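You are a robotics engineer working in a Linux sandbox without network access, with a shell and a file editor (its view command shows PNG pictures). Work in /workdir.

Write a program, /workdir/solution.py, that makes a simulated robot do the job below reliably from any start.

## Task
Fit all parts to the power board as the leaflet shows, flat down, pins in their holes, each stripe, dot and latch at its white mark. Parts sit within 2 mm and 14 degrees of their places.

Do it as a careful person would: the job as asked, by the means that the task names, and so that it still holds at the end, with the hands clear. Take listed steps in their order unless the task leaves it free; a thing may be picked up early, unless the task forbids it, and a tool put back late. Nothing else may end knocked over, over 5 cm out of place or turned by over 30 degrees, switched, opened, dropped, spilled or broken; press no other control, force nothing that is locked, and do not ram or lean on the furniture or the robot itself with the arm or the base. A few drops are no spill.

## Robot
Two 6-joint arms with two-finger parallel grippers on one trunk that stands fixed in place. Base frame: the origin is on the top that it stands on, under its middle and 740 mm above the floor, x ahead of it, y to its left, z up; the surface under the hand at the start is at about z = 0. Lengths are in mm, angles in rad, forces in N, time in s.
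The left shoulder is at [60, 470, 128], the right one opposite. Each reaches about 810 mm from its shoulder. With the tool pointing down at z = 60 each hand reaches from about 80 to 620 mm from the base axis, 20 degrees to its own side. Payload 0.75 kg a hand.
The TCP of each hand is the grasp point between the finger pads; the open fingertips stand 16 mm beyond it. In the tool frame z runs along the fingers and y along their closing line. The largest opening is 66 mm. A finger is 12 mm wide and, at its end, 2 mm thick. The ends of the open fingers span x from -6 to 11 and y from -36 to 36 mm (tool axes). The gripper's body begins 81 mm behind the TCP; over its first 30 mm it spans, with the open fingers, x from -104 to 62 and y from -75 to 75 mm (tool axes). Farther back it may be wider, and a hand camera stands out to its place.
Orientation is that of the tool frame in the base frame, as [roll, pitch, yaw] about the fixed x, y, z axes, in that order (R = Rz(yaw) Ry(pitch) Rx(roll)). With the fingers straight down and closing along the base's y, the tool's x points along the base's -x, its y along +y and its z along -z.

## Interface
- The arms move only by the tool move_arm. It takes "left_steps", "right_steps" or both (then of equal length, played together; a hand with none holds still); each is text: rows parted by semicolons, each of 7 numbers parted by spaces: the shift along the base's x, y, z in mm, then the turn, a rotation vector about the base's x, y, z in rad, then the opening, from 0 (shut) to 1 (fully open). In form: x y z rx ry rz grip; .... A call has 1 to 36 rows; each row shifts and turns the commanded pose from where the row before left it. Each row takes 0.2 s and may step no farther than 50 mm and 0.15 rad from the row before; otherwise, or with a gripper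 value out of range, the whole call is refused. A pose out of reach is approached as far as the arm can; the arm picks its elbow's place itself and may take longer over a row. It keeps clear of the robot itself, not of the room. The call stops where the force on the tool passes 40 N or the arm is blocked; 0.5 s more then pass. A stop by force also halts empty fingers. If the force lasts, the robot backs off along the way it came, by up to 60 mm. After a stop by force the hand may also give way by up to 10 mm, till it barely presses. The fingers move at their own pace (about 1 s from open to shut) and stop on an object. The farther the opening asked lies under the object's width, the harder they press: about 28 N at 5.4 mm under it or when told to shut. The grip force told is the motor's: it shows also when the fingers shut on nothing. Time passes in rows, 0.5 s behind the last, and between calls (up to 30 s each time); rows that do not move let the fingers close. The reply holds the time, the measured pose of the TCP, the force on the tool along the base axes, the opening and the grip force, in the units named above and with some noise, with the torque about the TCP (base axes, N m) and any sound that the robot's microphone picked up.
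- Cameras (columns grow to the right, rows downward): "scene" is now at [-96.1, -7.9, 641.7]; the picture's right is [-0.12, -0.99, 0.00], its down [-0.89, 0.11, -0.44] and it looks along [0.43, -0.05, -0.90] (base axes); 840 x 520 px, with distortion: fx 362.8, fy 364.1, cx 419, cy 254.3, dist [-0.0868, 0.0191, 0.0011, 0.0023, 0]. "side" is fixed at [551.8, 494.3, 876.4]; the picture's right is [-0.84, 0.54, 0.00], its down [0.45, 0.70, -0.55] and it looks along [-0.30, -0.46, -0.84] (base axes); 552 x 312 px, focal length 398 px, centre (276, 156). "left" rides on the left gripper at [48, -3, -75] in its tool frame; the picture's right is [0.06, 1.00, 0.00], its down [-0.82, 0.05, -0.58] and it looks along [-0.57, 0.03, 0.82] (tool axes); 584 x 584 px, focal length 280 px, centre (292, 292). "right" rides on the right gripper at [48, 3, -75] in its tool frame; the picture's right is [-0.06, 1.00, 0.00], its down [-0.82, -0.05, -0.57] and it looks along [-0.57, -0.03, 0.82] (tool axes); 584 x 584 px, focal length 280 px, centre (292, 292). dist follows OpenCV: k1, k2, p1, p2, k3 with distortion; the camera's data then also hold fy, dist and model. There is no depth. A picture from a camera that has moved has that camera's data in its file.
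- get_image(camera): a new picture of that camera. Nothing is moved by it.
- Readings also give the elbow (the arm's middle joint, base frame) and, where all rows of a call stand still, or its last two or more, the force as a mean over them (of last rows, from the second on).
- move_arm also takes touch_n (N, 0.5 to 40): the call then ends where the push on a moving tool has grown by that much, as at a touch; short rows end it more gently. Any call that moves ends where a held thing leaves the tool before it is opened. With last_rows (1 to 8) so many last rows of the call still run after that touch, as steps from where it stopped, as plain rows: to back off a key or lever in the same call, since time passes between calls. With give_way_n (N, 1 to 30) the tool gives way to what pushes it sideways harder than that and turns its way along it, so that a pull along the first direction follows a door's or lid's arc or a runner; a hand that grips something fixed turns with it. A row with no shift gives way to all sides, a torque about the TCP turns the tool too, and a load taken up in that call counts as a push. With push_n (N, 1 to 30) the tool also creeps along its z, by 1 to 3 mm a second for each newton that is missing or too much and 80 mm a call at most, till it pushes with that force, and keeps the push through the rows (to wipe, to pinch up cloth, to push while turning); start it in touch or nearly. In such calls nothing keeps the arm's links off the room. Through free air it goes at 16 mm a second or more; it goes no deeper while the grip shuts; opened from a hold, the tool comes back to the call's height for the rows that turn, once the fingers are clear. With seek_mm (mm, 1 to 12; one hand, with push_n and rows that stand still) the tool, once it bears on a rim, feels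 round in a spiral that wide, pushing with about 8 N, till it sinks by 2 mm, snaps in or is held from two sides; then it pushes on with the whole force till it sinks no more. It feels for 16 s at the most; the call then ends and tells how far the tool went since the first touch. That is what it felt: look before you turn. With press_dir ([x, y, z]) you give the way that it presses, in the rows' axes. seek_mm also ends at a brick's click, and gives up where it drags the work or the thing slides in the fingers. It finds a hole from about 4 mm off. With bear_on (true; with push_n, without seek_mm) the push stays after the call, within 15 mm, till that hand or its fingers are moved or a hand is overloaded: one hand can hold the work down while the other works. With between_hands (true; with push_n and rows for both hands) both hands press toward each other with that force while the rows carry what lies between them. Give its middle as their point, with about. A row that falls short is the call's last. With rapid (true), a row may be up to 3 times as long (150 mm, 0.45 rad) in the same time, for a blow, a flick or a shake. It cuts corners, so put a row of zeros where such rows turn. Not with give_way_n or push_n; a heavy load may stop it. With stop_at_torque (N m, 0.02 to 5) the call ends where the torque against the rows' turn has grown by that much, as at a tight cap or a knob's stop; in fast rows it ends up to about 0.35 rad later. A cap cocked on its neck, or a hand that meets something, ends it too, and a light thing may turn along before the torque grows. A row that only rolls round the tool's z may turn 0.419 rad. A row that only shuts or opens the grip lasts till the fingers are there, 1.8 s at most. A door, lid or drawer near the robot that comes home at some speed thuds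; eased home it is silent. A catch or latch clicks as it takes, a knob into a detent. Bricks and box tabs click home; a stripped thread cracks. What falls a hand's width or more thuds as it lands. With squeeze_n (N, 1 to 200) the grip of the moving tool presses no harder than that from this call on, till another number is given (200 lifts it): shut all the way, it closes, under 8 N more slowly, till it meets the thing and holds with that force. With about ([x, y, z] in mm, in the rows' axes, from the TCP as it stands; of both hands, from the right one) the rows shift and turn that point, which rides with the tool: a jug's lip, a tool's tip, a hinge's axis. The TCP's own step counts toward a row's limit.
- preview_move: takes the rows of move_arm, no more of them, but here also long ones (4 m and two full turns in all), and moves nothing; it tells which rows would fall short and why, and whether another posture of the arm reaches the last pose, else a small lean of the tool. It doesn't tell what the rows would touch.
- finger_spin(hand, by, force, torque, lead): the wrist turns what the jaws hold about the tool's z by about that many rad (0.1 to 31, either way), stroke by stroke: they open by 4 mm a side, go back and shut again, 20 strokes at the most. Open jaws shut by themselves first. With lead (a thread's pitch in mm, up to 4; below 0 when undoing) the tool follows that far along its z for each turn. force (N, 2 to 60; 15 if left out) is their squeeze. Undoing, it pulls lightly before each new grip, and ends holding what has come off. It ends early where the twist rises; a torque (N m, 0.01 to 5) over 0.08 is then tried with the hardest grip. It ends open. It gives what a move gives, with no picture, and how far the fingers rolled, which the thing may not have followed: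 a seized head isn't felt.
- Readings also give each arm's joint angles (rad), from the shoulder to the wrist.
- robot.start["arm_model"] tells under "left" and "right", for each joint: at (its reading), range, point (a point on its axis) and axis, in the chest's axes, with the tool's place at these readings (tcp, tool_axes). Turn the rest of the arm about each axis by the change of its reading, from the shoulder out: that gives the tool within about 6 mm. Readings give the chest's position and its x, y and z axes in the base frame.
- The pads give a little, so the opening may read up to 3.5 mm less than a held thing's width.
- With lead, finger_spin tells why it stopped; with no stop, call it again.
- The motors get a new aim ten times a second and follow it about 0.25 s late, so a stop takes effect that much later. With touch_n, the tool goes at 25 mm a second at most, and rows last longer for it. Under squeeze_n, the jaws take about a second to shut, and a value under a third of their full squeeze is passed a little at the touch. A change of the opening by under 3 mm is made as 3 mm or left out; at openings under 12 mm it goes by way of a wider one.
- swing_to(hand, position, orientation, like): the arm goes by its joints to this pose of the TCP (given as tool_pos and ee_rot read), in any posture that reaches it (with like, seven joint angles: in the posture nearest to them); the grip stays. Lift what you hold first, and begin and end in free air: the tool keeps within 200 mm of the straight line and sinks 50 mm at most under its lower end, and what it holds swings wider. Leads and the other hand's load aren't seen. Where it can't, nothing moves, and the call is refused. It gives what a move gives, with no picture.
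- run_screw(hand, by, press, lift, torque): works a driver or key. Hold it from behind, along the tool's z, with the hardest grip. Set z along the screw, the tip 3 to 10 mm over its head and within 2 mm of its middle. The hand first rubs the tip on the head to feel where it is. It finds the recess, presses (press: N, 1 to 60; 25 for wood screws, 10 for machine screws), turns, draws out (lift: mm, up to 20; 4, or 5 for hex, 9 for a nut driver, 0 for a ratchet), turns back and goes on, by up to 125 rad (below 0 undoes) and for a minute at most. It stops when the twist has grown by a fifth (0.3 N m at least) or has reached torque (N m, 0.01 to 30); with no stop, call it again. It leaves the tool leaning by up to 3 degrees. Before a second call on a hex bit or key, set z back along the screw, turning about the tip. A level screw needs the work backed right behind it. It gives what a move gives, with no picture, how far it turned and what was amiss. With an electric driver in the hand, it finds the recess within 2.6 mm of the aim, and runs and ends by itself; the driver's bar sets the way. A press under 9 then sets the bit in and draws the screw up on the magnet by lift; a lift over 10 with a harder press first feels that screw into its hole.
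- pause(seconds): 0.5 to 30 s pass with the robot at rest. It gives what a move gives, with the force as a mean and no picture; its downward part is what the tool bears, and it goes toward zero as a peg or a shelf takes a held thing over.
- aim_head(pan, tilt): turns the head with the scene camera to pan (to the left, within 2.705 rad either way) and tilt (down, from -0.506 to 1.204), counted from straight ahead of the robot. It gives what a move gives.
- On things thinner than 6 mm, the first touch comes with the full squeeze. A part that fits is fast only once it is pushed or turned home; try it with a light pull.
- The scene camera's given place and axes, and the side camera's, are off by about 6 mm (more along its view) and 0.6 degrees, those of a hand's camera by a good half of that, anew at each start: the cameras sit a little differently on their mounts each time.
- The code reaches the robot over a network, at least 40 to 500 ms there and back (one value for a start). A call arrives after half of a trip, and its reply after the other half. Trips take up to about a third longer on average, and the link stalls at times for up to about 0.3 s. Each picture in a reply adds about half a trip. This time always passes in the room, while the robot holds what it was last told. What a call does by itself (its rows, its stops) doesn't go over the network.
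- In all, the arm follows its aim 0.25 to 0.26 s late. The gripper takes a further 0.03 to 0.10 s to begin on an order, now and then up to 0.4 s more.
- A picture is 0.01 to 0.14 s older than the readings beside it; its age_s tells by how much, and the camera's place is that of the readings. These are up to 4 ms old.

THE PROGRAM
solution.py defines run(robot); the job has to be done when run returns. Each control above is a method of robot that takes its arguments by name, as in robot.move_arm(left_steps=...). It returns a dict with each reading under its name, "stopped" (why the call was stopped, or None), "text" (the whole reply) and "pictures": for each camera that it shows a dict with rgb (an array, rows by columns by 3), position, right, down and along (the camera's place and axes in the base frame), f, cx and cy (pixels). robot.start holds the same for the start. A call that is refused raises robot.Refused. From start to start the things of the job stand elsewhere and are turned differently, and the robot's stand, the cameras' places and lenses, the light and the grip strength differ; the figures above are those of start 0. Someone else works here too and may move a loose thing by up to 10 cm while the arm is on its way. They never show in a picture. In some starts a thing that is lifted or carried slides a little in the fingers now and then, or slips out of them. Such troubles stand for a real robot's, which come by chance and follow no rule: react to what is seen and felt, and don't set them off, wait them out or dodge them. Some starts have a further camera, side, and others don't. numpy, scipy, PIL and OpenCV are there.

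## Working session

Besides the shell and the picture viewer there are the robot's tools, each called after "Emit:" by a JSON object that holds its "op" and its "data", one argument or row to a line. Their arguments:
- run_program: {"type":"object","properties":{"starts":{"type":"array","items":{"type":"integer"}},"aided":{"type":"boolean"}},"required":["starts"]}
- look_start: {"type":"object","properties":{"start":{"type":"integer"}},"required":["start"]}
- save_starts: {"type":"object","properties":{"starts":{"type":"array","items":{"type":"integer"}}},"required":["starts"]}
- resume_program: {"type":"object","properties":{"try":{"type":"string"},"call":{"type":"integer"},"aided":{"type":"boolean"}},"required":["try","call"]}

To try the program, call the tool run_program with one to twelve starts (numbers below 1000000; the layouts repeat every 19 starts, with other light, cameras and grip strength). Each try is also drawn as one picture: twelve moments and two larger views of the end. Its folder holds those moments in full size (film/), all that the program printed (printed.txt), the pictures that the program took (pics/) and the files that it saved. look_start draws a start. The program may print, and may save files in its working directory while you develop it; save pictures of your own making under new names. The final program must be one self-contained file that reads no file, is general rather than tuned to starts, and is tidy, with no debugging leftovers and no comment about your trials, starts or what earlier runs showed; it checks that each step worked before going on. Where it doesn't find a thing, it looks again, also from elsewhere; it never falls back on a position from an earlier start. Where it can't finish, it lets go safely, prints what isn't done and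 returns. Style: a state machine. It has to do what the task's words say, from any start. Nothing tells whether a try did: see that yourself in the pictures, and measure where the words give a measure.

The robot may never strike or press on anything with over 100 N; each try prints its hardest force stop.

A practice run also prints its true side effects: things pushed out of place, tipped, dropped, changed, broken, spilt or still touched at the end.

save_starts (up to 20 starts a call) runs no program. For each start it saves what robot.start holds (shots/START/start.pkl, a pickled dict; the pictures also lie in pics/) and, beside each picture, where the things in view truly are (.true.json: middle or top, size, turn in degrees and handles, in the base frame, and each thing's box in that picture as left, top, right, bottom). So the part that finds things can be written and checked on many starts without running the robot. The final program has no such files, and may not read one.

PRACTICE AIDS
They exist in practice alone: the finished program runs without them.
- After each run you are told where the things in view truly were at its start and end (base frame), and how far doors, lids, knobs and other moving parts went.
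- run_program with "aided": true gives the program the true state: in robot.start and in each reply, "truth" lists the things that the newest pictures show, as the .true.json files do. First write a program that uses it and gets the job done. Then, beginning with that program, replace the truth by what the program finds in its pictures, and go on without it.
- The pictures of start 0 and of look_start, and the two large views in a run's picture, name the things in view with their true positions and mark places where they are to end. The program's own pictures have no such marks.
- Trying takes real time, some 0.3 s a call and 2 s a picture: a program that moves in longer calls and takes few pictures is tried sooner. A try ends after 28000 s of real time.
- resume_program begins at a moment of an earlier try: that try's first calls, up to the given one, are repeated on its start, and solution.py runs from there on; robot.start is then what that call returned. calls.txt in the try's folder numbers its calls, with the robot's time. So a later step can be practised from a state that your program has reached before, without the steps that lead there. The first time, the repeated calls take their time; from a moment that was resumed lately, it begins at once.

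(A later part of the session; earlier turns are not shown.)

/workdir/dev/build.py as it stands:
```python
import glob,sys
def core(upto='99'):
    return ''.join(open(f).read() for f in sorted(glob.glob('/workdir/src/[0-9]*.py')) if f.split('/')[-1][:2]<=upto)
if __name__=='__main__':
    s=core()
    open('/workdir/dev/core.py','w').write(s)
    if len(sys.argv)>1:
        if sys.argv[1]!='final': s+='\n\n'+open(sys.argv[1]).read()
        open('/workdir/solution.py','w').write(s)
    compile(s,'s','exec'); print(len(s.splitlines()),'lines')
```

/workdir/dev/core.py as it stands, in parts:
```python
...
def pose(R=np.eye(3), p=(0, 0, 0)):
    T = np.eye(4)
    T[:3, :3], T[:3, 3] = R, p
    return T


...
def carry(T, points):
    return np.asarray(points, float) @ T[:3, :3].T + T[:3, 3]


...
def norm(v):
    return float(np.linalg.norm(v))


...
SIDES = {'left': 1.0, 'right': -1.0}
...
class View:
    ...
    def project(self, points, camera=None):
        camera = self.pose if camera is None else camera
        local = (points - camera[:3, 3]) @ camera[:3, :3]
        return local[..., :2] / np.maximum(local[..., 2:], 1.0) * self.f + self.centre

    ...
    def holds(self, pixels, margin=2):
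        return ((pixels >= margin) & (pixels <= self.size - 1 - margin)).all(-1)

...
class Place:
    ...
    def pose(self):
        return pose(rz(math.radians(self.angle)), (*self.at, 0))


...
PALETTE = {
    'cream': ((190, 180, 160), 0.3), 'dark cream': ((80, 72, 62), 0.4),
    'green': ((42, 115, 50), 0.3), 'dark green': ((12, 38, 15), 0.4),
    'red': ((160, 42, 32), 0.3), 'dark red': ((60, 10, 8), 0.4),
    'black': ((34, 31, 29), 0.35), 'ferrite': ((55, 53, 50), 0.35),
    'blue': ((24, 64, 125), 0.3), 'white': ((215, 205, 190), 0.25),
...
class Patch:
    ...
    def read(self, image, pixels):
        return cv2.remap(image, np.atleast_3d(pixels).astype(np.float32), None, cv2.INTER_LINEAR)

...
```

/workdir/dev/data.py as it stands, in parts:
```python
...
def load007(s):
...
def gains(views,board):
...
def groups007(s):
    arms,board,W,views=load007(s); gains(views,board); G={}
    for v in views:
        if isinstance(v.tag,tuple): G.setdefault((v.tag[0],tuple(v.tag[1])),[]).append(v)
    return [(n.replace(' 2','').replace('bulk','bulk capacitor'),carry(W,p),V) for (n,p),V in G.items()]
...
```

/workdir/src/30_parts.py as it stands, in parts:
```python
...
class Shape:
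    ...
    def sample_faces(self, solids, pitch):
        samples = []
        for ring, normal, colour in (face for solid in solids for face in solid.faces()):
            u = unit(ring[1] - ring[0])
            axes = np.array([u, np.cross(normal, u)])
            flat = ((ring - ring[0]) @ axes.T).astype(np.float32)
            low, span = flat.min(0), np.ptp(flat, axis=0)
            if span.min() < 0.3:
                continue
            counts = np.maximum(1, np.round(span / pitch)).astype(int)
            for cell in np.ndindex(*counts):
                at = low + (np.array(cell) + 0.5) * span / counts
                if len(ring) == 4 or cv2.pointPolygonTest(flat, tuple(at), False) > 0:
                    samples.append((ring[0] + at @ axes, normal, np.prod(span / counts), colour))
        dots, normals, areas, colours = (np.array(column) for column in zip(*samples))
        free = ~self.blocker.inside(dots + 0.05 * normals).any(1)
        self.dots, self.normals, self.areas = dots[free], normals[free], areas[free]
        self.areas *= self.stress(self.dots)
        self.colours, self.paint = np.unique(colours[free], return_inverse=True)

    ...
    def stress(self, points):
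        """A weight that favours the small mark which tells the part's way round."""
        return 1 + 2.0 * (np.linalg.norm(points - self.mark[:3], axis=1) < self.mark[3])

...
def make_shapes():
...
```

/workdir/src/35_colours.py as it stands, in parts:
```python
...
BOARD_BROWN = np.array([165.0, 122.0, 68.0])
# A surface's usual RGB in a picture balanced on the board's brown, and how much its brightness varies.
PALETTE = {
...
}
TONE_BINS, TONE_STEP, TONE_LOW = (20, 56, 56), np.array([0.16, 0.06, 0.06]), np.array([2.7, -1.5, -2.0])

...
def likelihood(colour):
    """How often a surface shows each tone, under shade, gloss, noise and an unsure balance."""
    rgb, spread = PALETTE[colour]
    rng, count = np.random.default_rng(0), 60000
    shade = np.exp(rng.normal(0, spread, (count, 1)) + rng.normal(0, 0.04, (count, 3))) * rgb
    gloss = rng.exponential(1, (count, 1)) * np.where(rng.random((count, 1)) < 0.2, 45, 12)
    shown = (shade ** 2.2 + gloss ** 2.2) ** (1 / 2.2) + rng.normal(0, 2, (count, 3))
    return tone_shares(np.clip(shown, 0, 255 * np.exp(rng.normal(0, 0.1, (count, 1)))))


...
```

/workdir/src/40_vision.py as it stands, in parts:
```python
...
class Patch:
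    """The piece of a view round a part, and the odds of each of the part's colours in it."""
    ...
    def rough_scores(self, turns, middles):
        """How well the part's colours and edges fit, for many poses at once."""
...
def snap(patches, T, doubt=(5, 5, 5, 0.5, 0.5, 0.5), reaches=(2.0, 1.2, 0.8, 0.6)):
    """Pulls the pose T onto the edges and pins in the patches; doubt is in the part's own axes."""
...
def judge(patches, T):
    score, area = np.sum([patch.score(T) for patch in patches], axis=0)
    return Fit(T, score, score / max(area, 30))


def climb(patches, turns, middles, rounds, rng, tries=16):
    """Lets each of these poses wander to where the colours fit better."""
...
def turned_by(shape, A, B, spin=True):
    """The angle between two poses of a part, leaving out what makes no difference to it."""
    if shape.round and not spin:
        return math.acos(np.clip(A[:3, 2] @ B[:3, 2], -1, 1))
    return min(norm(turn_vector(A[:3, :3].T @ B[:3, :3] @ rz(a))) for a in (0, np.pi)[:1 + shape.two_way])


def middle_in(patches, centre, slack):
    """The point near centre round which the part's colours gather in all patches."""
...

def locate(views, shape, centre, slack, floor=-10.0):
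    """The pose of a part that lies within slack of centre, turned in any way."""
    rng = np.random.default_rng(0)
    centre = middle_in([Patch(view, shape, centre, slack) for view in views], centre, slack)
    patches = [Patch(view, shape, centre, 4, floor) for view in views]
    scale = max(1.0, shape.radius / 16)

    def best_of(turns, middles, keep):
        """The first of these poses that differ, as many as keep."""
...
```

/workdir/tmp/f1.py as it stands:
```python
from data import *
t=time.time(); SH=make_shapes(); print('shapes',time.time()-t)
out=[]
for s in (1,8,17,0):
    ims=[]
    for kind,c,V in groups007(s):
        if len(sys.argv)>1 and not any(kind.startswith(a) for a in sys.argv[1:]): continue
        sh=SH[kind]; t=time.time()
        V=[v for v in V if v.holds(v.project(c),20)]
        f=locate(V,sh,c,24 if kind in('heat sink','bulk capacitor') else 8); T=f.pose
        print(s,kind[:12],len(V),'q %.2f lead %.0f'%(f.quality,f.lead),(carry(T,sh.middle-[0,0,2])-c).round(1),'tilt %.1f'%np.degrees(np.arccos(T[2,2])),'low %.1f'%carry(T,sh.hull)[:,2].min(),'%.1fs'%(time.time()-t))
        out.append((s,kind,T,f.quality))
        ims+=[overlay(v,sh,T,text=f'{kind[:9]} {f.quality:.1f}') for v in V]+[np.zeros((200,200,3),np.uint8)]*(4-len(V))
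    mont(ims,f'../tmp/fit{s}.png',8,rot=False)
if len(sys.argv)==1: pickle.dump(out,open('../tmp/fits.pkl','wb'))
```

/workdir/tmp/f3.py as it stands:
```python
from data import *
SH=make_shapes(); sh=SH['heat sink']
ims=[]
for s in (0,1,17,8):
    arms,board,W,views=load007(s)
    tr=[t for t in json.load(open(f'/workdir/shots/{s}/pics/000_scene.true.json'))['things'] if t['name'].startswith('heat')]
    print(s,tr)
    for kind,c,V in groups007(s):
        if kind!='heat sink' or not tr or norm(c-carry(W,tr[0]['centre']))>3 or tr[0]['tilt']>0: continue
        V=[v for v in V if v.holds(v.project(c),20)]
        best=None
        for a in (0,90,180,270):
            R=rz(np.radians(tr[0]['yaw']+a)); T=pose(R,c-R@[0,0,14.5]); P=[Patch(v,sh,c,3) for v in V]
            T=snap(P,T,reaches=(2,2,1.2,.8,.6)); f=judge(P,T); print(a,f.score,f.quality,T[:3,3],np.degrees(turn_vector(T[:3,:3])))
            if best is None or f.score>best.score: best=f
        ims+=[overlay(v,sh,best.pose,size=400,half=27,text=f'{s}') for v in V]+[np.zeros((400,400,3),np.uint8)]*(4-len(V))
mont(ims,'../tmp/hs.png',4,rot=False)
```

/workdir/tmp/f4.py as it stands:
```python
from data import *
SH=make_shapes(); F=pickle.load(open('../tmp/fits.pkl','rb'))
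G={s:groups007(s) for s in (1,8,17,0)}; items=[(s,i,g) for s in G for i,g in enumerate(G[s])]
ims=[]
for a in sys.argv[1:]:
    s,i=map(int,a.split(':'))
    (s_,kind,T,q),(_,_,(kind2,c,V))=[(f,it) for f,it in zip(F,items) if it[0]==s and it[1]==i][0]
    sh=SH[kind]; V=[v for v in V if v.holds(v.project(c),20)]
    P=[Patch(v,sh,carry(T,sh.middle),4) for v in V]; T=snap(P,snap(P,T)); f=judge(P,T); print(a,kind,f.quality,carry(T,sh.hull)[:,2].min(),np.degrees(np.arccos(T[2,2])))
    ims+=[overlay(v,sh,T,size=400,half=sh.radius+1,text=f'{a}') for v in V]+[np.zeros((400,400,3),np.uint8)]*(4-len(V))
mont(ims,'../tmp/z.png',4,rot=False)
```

```bash
cd /workdir/dev; export PYTHONPATH=.:$PYTHONPATH; cat > ../tmp/f8.py <<'E'
from data import *
for s in (1,8,17,0):
    arms,board,W,views=load007(s); gains(views,board)
    tb=[t for t in json.load(open(f'/workdir/shots/{s}/pics/000_scene.true.json'))['things'] if 'board' in t['name']][0]
    mx,my={0:(310,10),1:(360,-40)}.get(s,(None,None))
    if mx is None: mx,my=tb['centre'][:2]
    rng=np.random.default_rng(0); U=lambda x0,x1,y0,y1,z: carry(W,np.c_[mx+rng.uniform(x0,x1,200),my+rng.uniform(y0,y1,200),np.full(200,z)])
    R={'foam':np.r_[U(-90,90,180,290,14),U(-90,90,-290,-180,14)],'mat':np.r_[U(125,140,-280,280,8),U(-140,-125,100,280,8)],'table':np.r_[U(-230,-170,-250,250,0),U(-100,100,-400,-340,0)]}
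    z=rng.uniform(15,80,200); R['paper']=carry(W,np.c_[mx+168.5+.577*z,my+rng.uniform(-380,380,200),z])
    for k,p in R.items():
        A=[]
        for v in views:
            if v.name in SIDES:
                u=v.project(p); ok=v.holds(u)&(u[:,1]<300)&((p-v.pose[:3,3])@v.pose[:3,2]>30); A.append(v.rgb[u[ok,1].round().astype(int),u[ok,0].round().astype(int)]*v.gain)
        A=np.vstack(A); print(s,k,np.median(A,0).round(),np.percentile(np.log(A.mean(1)/np.median(A.mean(1))+1e-3),[5,16,84,95]),PALETTE[k][0])
E
python3 ../tmp/f8.py
```

```text
1 foam [171. 113. 104.] [-1.61 -0.9   0.15  0.23] (175, 112, 108)
1 mat [ 83. 101. 123.] [-1.35 -0.7   0.12  0.18] (60, 82, 112)
1 table [71. 93. 71.] [-1.09 -0.45  0.15  0.23] (66, 98, 72)
1 paper [138. 119.  95.] [-1.48 -1.04  0.42  0.52] (200, 192, 180)
8 foam [168. 113. 113.] [-1.45 -0.46  0.13  0.2 ] (175, 112, 108)
8 mat [ 78. 100.  87.] [-1.2  -0.41  0.24  0.41] (60, 82, 112)
8 table [66. 90. 71.] [-1.03 -0.5   0.2   0.3 ] (66, 98, 72)
8 paper [ 67.  88. 105.] [-1.1  -0.61  0.21  0.7 ] (200, 192, 180)
17 foam [168. 113. 110.] [-1.38 -0.29  0.14  0.19] (175, 112, 108)
17 mat [ 81. 102.  90.] [-1.16 -0.42  0.3   0.46] (60, 82, 112)
17 table [74. 96. 76.] [-1.01 -0.47  0.16  0.24] (66, 98, 72)
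17 paper [71. 87. 93.] [-1.16 -0.69  0.47  0.76] (200, 192, 180)
0 foam [168. 111. 103.] [-1.5  -0.28  0.1   0.15] (175, 112, 108)
0 mat [ 72.  89. 107.] [-1.14 -0.43  0.17  0.29] (60, 82, 112)
0 table [71. 93. 70.] [-1.13 -0.42  0.16  0.24] (66, 98, 72)
0 paper [129. 113.  91.] [-1.32 -0.73  0.48  0.55] (200, 192, 180)
```

```bash
cd /workdir/dev; export PYTHONPATH=.:$PYTHONPATH; python3 - <<'E'
f='../src/35_colours.py'; s=open(f).read()
a=s.index("# A surface's usual"); b=s.index("TONE_BINS")
s=s[:a]+'''# A surface's usual RGB in a picture balanced on the board's brown.
PALETTE = {
    'cream': (192, 173, 144), 'dark cream': (70, 62, 50), 'green': (42, 100, 47), 'dark green': (8, 30, 7),
    'red': (150, 42, 29), 'dark red': (50, 6, 2), 'black': (30, 26, 23), 'ferrite': (42, 37, 33),
    'blue': (31, 63, 118), 'white': (206, 190, 170), 'yellow': (182, 139, 15), 'amber': (165, 119, 17),
    'copper': (80, 26, 4), 'teal': (41, 99, 88), 'leaf': (30, 64, 34), 'gold': (135, 108, 46),
    'brown': (60, 35, 24), 'grey': (150, 135, 120), 'metal': (150, 138, 126), 'aluminium': (140, 128, 119),
    'table': (71, 94, 72), 'mat': (74, 93, 117), 'foam': (170, 113, 108), 'paper': (190, 174, 150),
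    'board': (165, 122, 68), 'cloth': (180, 92, 40),
}
MIRRORS = ('metal', 'aluminium')
'''+s[b:]
a=s.index("    rgb, spread = PALETTE"); b=s.index("    shown = (shade")
s=s[:a]+'''    rng, count = np.random.default_rng(0), 60000
    dark, tint = (0.55, 0.065) if colour in MIRRORS else (0.33, 0.04)
    light = np.exp(rng.normal(0, 0.2, (count, 1)) + dark * (0.7 - rng.exponential(1, (count, 1))))
    shade = light * np.exp(rng.normal(0, tint, (count, 3))) * PALETTE[colour]
    gloss = light * rng.lognormal(2.9, 0.95, (count, 1)) * [1.08, 1, 0.9]
'''+s[b:]
open(f,'w').write(s)
E
python3 build.py; python3 ../tmp/f1.py
```

```text
1044 lines
shapes 1.196885347366333
1 mains connec 4 q 3.82 lead 85 [-0.9  0.2  1.5] tilt 69.6 low 0.2 0.7s
1 relay 4 q 3.47 lead 205 [-0.5  0.1  0.2] tilt 0.3 low 0.1 0.7s
1 film capacit 4 q 3.02 lead 79 [ 0.6 -0.3  0.7] tilt 65.2 low 0.5 0.5s
1 film capacit 4 q 3.72 lead 35 [-0.3 -0.1 -0.4] tilt 0.2 low 9.6 0.5s
1 line choke 4 q 4.46 lead 752 [-0.1  0.   0.8] tilt 0.4 low 10.7 1.4s
1 small transf 4 q 4.07 lead 160 [-0.1 -0.6  0.8] tilt 0.3 low 10.8 1.0s
1 large transf 4 q 3.68 lead 185 [ 0.2 -0.6  0.3] tilt 3.5 low 8.6 1.2s
1 heat sink 4 q 3.43 lead 158 [-2.9 -0.4  0.4] tilt 5.5 low 8.4 1.0s
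1 bulk capacit 4 q 3.73 lead 149 [  6.3 -15.2  -0. ] tilt 90.9 low -0.7 1.0s
1 output conne 4 q 3.89 lead 146 [-0.9 -0.2  0.1] tilt 1.0 low 9.0 0.5s
1 backlight co 4 q 4.13 lead 114 [-0.2  0.4  1.4] tilt 72.8 low 0.2 0.5s
1 drum choke 4 q 3.84 lead 129 [ 0.4  0.  -0.8] tilt 91.6 low 7.8 0.6s
1 small capaci 2 q 3.40 lead 30 [-0.2 -0.3 -1.2] tilt 90.0 low -0.5 0.4s
1 small capaci 4 q 3.87 lead 117 [ 0.1 -0.1  0.1] tilt 88.3 low 7.5 0.7s
1 small capaci 4 q 4.09 lead 163 [-0.6 -0.3 -0.7] tilt 95.5 low -0.2 0.7s
1 small capaci 4 q 3.70 lead 63 [ 0.3 -0.8  0.5] tilt 118.8 low 1.0 0.7s
1 heat sink 4 q 1.92 lead 671 [10.6 -7.6 -4.9] tilt 100.5 low 0.9 0.9s
8 mains connec 4 q 3.62 lead 6 [-1.   0.4  4. ] tilt 95.0 low 1.0 0.6s
8 relay 2 q 3.63 lead 139 [-1.2 -1.8  0.1] tilt 4.1 low -0.5 0.3s
8 film capacit 4 q 3.77 lead 109 [-1.2 -0.4  0.6] tilt 90.2 low 1.3 0.5s
8 film capacit 4 q 3.98 lead 20 [-1.2  0.4  1.3] tilt 179.1 low 1.3 0.5s
8 line choke 4 q 4.24 lead 345 [-0.3  1.1  0.4] tilt 60.7 low 0.7 1.3s
8 small transf 4 q 3.98 lead 144 [-0.3  0.7  1.2] tilt 0.6 low 9.1 1.1s
8 large transf 4 q 3.63 lead 192 [-0.3  0.4  0.9] tilt 0.6 low 10.7 1.4s
8 heat sink 4 q 3.77 lead 735 [-0.8  1.2 -1.2] tilt 90.0 low 1.7 0.9s
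8 bulk capacit 4 q 3.09 lead 696 [-2.1 -6.5  1.1] tilt 1.1 low 11.3 1.0s
8 output conne 4 q 4.36 lead 282 [ 0.3 -0.1 -1.2] tilt 93.6 low -1.2 0.4s
8 backlight co 3 q 4.16 lead 114 [ 0.4 -1.2  1.5] tilt 70.6 low 0.3 0.4s
8 drum choke 4 q 4.28 lead 128 [ 0.4 -0.4  0.2] tilt 88.6 low -0.1 0.6s
8 small capaci 3 q 3.86 lead 147 [-0.1 -0.6 -0.8] tilt 89.1 low -0.3 0.5s
8 small capaci 4 q 2.10 lead -9 [1.1 1.5 2.4] tilt 104.7 low 7.1 0.7s
8 small capaci 4 q 3.81 lead 250 [ 0.3 -0.  -1.6] tilt 32.9 low -1.7 0.7s
8 small capaci 4 q 3.72 lead 67 [ 0.8  0.3 -1. ] tilt 75.8 low 0.8 0.7s
8 heat sink 4 q 0.89 lead 63 [  6.  -43.6   1.4] tilt 149.5 low 4.7 0.9s
17 mains connec 4 q 4.11 lead 115 [-0.5  1.3 -0.3] tilt 1.3 low 9.6 0.5s
17 relay 4 q 3.81 lead 163 [-0.1 -0.4  0.1] tilt 0.6 low -0.0 0.7s
17 film capacit 4 q 3.71 lead 125 [-0.5 -0.4 -0.1] tilt 93.6 low 7.7 0.4s
17 film capacit 4 q 3.28 lead 39 [-0.7  0.4 -0.2] tilt 0.7 low 9.7 0.5s
17 line choke 4 q 4.24 lead 749 [-0.5  0.2  0.6] tilt 0.7 low 10.5 1.3s
17 small transf 4 q 3.98 lead 35 [0.6 0.4 0.2] tilt 82.0 low -0.3 1.0s
17 large transf 4 q 3.53 lead 205 [-0.5  0.2  0.3] tilt 0.6 low 10.2 1.3s
17 heat sink 4 q 2.81 lead 708 [-0.7  0.7 -2.1] tilt 90.2 low 8.6 0.9s
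17 bulk capacit 4 q 3.79 lead 65 [14.   0.3  0.4] tilt 91.6 low -0.4 1.1s
17 output conne 4 q 4.18 lead 209 [ 1.4 -0.3  1.5] tilt 93.2 low 3.0 0.5s
17 backlight co 2 q 4.35 lead 133 [ 1.5 -0.9  1.3] tilt 74.8 low 0.2 0.3s
17 drum choke 4 q 2.91 lead 28 [ 0.6 -0.2 -0.1] tilt 0.8 low 9.9 0.6s
17 small capaci 4 q 3.45 lead 112 [ 0.5 -0.9 -2.1] tilt 91.4 low 5.3 0.7s
17 small capaci 4 q 3.79 lead 285 [0.7 0.2 0.3] tilt 0.7 low 9.3 0.7s
17 small capaci 4 q 3.87 lead 281 [ 1.1  0.5 -0.7] tilt 0.8 low 9.3 0.7s
17 small capaci 4 q 4.00 lead 323 [ 1.3 -0.1 -0.8] tilt 1.1 low 9.1 0.7s
17 heat sink 4 q 2.13 lead 469 [ 3.8 -6.  -2.5] tilt 91.6 low 8.9 0.7s
0 mains connec 4 q 4.06 lead 69 [-0.   0.1  1.7] tilt 67.2 low 0.3 0.5s
0 relay 2 q 3.39 lead 138 [ 0.7 -0.2  0.3] tilt 1.9 low 0.0 0.3s
0 film capacit 4 q 3.83 lead 167 [ 0.3 -0.   0.1] tilt 90.5 low 8.6 0.4s
0 film capacit 4 q 3.65 lead 55 [-0.1  0.6  0.4] tilt 38.7 low -0.1 0.4s
0 line choke 4 q 4.50 lead 737 [0.2 0.1 0.4] tilt 0.3 low 10.4 1.1s
0 small transf 4 q 4.60 lead 170 [0.1 0.  0.3] tilt 0.3 low 10.2 1.0s
0 large transf 4 q -2.74 lead 12 [28.1  7.1  8.2] tilt 94.4 low 12.4 1.3s
0 heat sink 4 q 2.05 lead -9 [0.9 1.9 0.5] tilt 78.8 low 8.6 1.0s
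0 bulk capacit 4 q 3.43 lead 98 [-4.3 -5.3  5.7] tilt 107.8 low 2.1 0.9s
0 output conne 4 q 4.17 lead 180 [-0.6  0.2  1.7] tilt 93.4 low 2.1 0.5s
0 backlight co 3 q 4.09 lead 146 [ 0.2 -0.4  1.1] tilt 70.8 low -0.3 0.4s
0 drum choke 4 q 4.12 lead 128 [-0.4 -0.4  0.3] tilt 88.9 low 8.1 0.6s
0 small capaci 2 q 3.59 lead 138 [ 0.1  0.6 -2.2] tilt 97.9 low -3.1 0.4s
0 small capaci 4 q 2.47 lead 59 [ 0.  -1.9 -0.3] tilt 179.1 low -0.4 0.7s
0 small capaci 4 q 3.15 lead 97 [-0.1 -0.4  0. ] tilt 88.5 low 8.5 0.7s
0 small capaci 4 q 3.62 lead 136 [ 0.3 -0.3 -0. ] tilt 87.6 low -0.7 0.6s
0 heat sink 4 q 2.91 lead 627 [-10.1  -0.6  -6.8] tilt 84.5 low 3.2 0.9s
```

```bash
cd /workdir/dev; export PYTHONPATH=.:$PYTHONPATH; python3 ../tmp/f3.py | grep -v name; python3 ../tmp/f4.py 0:7 8:16 8:13 8:0
```

```text
0 6769.675629156944 2.904157282936836 [388.19 298.35  13.1 ] [ 0.54 -0.45 -0.34]
90 111.67857663101893 0.05054754529265747 [387.04 297.46  11.75] [-0.28  1.85 90.2 ]
180 2197.1577906244106 0.9317263468155204 [387.42 297.63  13.1 ] [  2.1   -0.15 179.41]
270 69.61856996985512 0.031194011644771015 [388.3  298.59  13.61] [  3.08  -0.45 -88.88]
0:7 heat sink 2.0986465112860375 8.508870559865748 78.68457521807521
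8:16 heat sink 1.2846363910211689 4.476949135786711 150.69013453352693
8:13 small capacitor 1.8006503279377963 7.269781747656623 108.11417583084298
8:0 mains connector 3.594820618363466 0.8722278529997531 96.63173074289523
```

View /workdir/tmp/z.png

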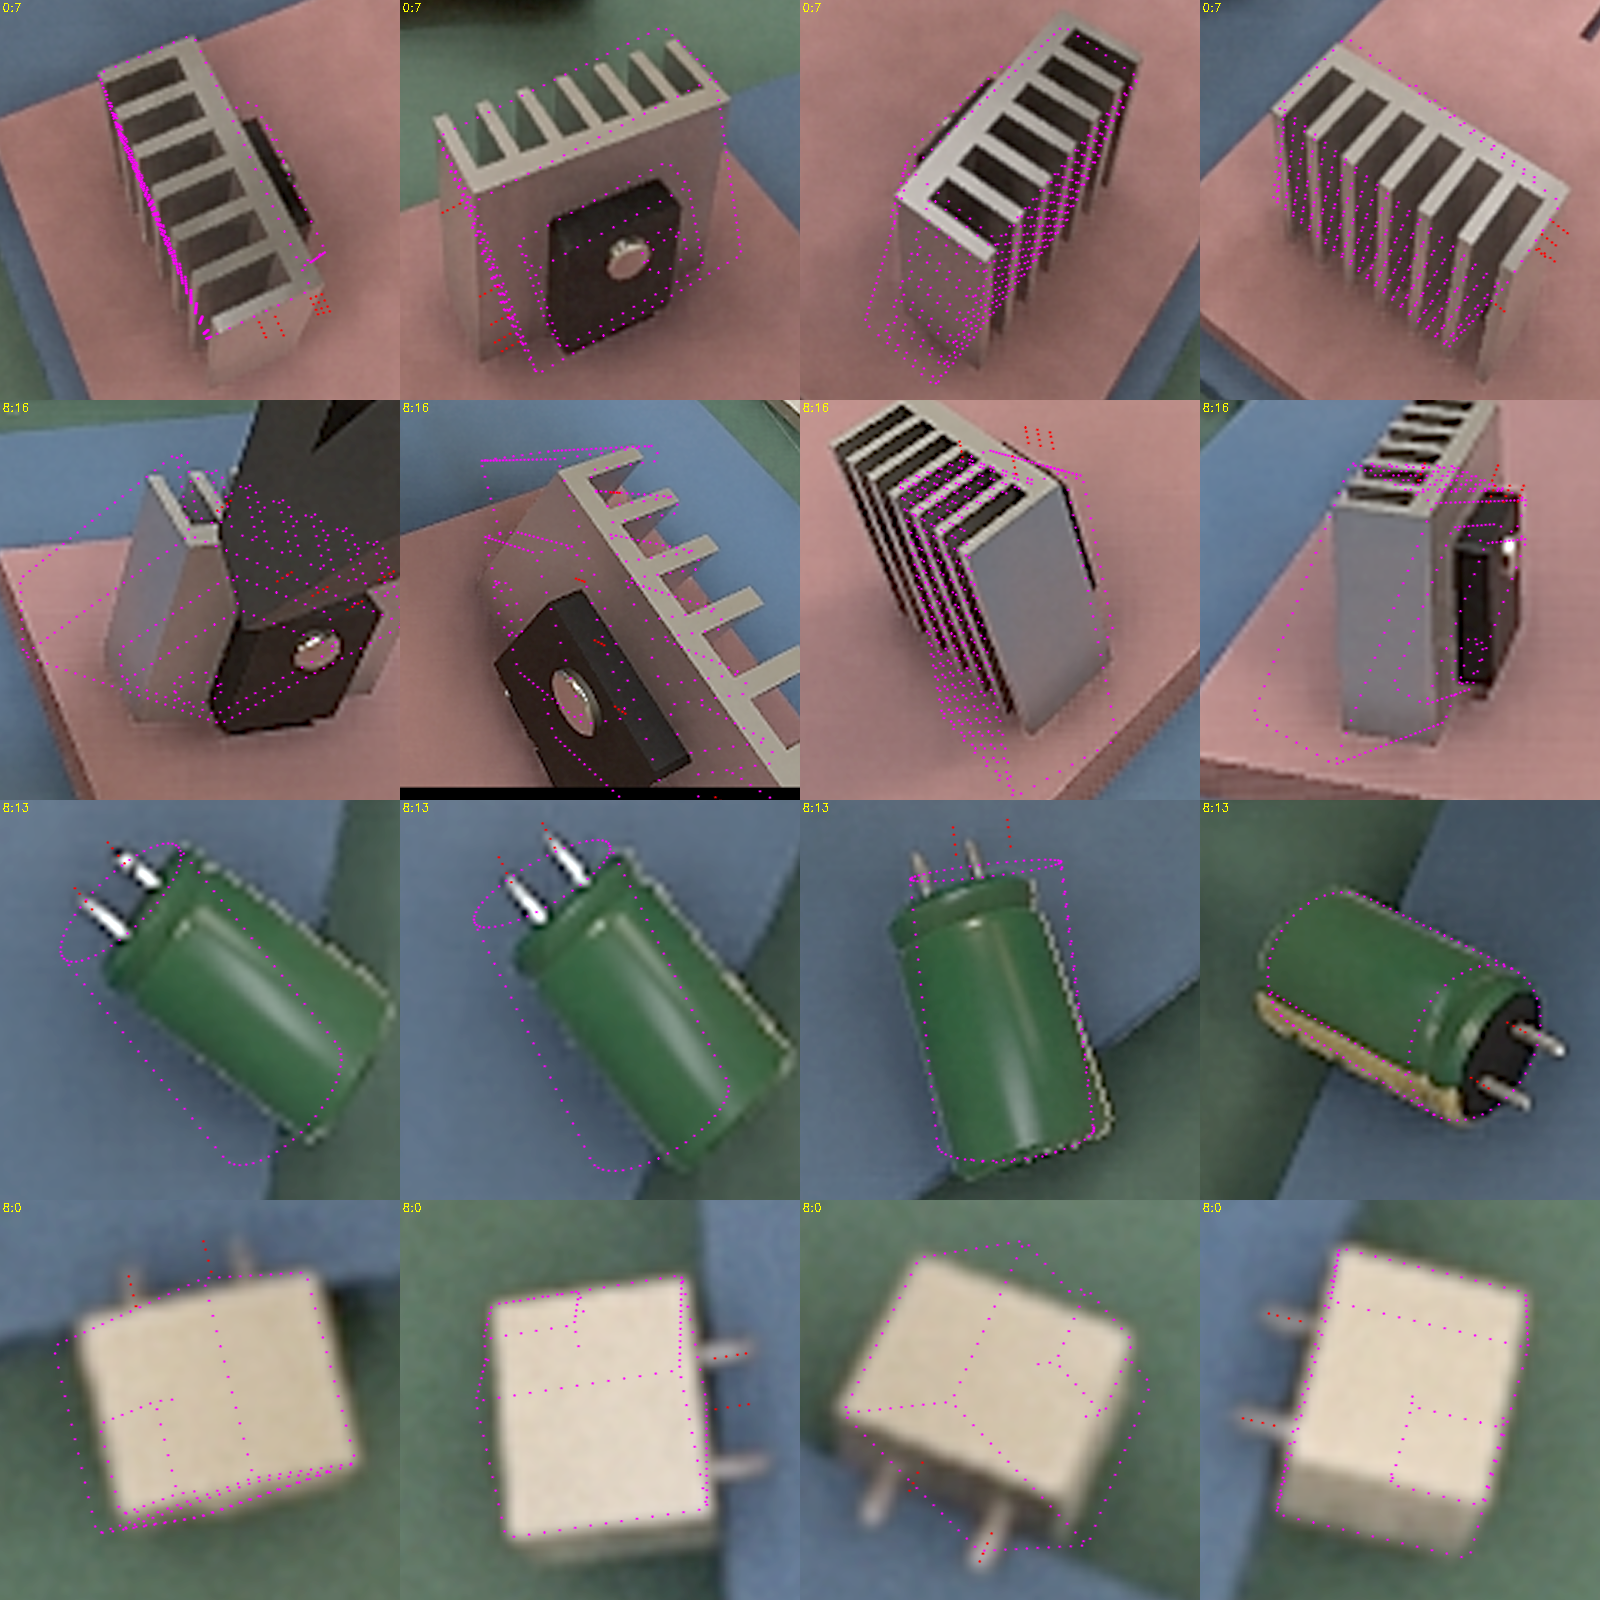

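```bash
cd /workdir/dev; export PYTHONPATH=.:$PYTHONPATH; python3 - <<'E'
f='../src/30_parts.py'; s=open(f).read()
s=s.replace("        self.areas *= self.stress(self.dots)\n","        self.areas *= np.where(colours[free] == 'white', self.stress(self.dots), 1)\n")
open(f,'w').write(s)
f='../src/40_vision.py'; s=open(f).read()
a=s.index("def locate")
s=s[:a]+'''def distinct(shape, turns, middles, keep):
    """The first of these poses that differ, as many as keep."""
    poses = []
    for R, middle in zip(turns, middles):
        T = pose(R, middle - R @ shape.middle)
        if len(poses) < keep and all(turned_by(shape, T, other) > 0.35 or
                                     norm(middle - carry(other, shape.middle)) > 3.5 for other in poses):
            poses.append(T)
    return np.array(poses)


@functools.cache
def trial_turns(count):
    """Turns at random, and many with a face about level, as things come to rest."""
    rng = np.random.default_rng(0)
    level = Rotation.from_euler('z', rng.uniform(0, 7, (count, 1))) * Rotation.create_group('O')[np.arange(count) % 24]
    return np.r_[level.as_matrix(), Rotation.random(count, rng).as_matrix()]


def locate(views, shape, centre, slack, floor=-10.0, seed=0):
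    """The pose of a part that lies within slack of centre, turned in any way."""
    rng = np.random.default_rng(seed)
    centre = middle_in([Patch(view, shape, centre, slack) for view in views], centre, slack)
    patches = [Patch(view, shape, centre, 4, floor) for view in views]
    size = max(1.0, shape.radius / 15)

    def split(poses):
        return poses[:, :3, :3], poses[:, :3, :3] @ shape.middle + poses[:, :3, 3]

    turns = trial_turns(int(800 * size ** 3))
    middles = centre + rng.normal(0, 4 * size - 3.3, (len(turns), 3))
    order = np.argsort(-sum(p.rough_scores(turns, middles) for p in patches))[:int(70 * size ** 2)]
    found = climb(patches, turns[order], middles[order], [(1.5 * size, 0.15), (1.5, 0.12), (1, 0.1)], rng)
    starts, fits = distinct(shape, *found, 14), []
    for _ in range(4):
        found = climb(patches, *split(starts), [(1.2 * size, 0.12), (size, 0.08), (0.7, 0.06), (0.4, 0.04)], rng)
        news = [judge(patches, snap(patches, T)) for T in distinct(shape, *found, 4)]
        better = not fits or max(fit.score for fit in news) > 1.01 * fits[0].score
        fits = sorted(fits + news, key=lambda fit: -fit.score)
        if not better:
            break
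        starts = np.array([fits[0].pose @ alike for alike in shape.look_alikes] * 2)
    fits += [judge(patches, fits[0].pose @ alike) for alike in shape.look_alikes]
    best = judge(patches, snap(patches, max(fits, key=lambda fit: fit.score).pose))
    rivals = [fit.score for fit in fits if turned_by(shape, fit.pose, best.pose, spin=False) > 0.6]
    best.lead = (best.score - max(rivals, default=0)) / len(views)
    return best
'''
open(f,'w').write(s)
E
python3 build.py; python3 ../tmp/f1.py > ../tmp/f1.txt; grep -E "heat|mains" ../tmp/f1.txt; cat > ../tmp/f9.py <<'E'
from data import *
SH=make_shapes(); F=pickle.load(open('../tmp/fits.pkl','rb'))
G={s:groups007(s) for s in (1,8,17,0)}; items=[(i,g) for s in G for i,g in enumerate(G[s])]
rng=np.random.default_rng(int(sys.argv[1])); t=time.time(); n=bad=0
for (s,kind,T,q),(i,(_,c,V)) in zip(F,items):
    if q<2.2 and kind!='heat sink' or q<1.5: continue
    sh=SH[kind]; c=carry(T,sh.middle); V=[v for v in V if v.holds(v.project(c),20)]
    for k in range(2):
        W=[V[j] for j in rng.permutation(len(V))[:3]]
        f=locate(W,sh,c+rng.uniform(-6,6,3)*[1,1,.6],10,seed=k+10*int(sys.argv[1])); g=judge([Patch(v,sh,c,4) for v in W],T); g2=judge([Patch(v,sh,c,4) for v in W],f.pose)
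        d=norm(carry(f.pose,sh.middle)-c); a=np.degrees(turned_by(sh,T,f.pose,spin=not(sh.round and sh.two_way))); az=np.degrees(np.arccos(T[:3,2]@f.pose[:3,2])); n+=1
        if d>2 or a>12: bad+=1; print(s,i,kind,len(W),'d %.1f a %.0f az %.0f q %.2f score %.0f ref %.0f lead %.0f tilt %.0f'%(d,a,az,f.quality,g2.score,g.score,f.lead,np.degrees(np.arccos(T[2,2]))))
print(bad,n,(time.time()-t)/n)
E
python3 ../tmp/f9.py 0 & python3 ../tmp/f9.py 1 > ../tmp/o1.txt; wait; cat ../tmp/o1.txt
```

```text
1056 lines
1 mains connec 4 q 4.42 lead 95 [-0.9  0.2  1.5] tilt 69.7 low 0.3 0.5s
1 heat sink 4 q 3.43 lead 150 [-2.9 -0.4  0.4] tilt 5.5 low 8.4 1.2s
1 heat sink 4 q 1.92 lead 669 [10.6 -7.6 -4.9] tilt 100.5 low 0.9 0.9s
8 mains connec 4 q 4.36 lead 19 [-0.8 -0.7  2. ] tilt 94.0 low 1.4 0.5s
8 heat sink 4 q 3.77 lead 728 [-0.8  1.2 -1.2] tilt 90.0 low 1.7 0.9s
8 heat sink 4 q 2.50 lead 191 [  4.8 -50.2  -0.3] tilt 0.7 low 9.5 1.3s
17 mains connec 4 q 4.29 lead 99 [-0.5  1.3 -0.3] tilt 1.3 low 9.6 0.4s
17 heat sink 4 q 2.81 lead 709 [-0.7  0.7 -2.1] tilt 90.2 low 8.6 1.0s
17 heat sink 4 q 2.13 lead 455 [ 3.8 -6.  -2.5] tilt 91.6 low 8.9 1.1s
0 mains connec 4 q 4.72 lead 117 [-0.   0.1  1.7] tilt 67.6 low 0.3 0.4s
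0 heat sink 4 q 2.76 lead 211 [ 0.5  2.8 -0.7] tilt 0.7 low 9.0 1.6s
0 heat sink 4 q 2.90 lead 630 [-10.   -0.6  -6.8] tilt 84.4 low 3.5 1.1s
8 8 bulk capacitor 3 d 0.3 a 16 az 1 q 3.06 score 6144 ref 6344 lead 626 tilt 1
8 13 small capacitor 3 d 5.9 a 135 az 2 q 2.67 score 1972 ref 1357 lead 133 tilt 88
8 13 small capacitor 3 d 5.9 a 133 az 2 q 2.68 score 1957 ref 1357 lead 123 tilt 88
8 15 small capacitor 3 d 1.1 a 26 az 1 q 3.89 score 2887 ref 2684 lead 68 tilt 75
17 9 output connector 3 d 0.2 a 180 az 0 q 4.43 score 4650 ref 4641 lead -27 tilt 93
0 7 heat sink 3 d 6.2 a 61 az 60 q 2.03 score 4210 ref 4996 lead 129 tilt 1
0 15 small capacitor 3 d 2.9 a 114 az 13 q 3.54 score 2620 ref 2650 lead 71 tilt 88
0 16 heat sink 3 d 9.6 a 20 az 15 q 2.68 score 7904 ref 8306 lead 88 tilt 84
8 134 0.9439779555619653
8 13 small capacitor 3 d 5.9 a 133 az 2 q 2.69 score 1957 ref 1357 lead 126 tilt 88
8 15 small capacitor 3 d 0.8 a 14 az 2 q 3.65 score 2719 ref 2684 lead 16 tilt 75
17 9 output connector 3 d 0.1 a 180 az 0 q 4.44 score 4649 ref 4641 lead -27 tilt 93
17 9 output connector 3 d 0.2 a 180 az 0 q 4.43 score 4650 ref 4641 lead -26 tilt 93
17 16 heat sink 3 d 20.7 a 167 az 147 q 1.31 score 3990 ref 5547 lead 4 tilt 92
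0 13 small capacitor 3 d 4.3 a 4 az 4 q 2.10 score 860 ref 786 lead 73 tilt 179
0 14 small capacitor 3 d 0.6 a 13 az 3 q 3.56 score 2573 ref 2460 lead 121 tilt 88
0 15 small capacitor 3 d 1.4 a 116 az 7 q 3.61 score 2668 ref 2711 lead 64 tilt 88
0 15 small capacitor 3 d 0.2 a 111 az 1 q 3.49 score 2595 ref 2669 lead 96 tilt 88
9 134 0.9413101601956496
```

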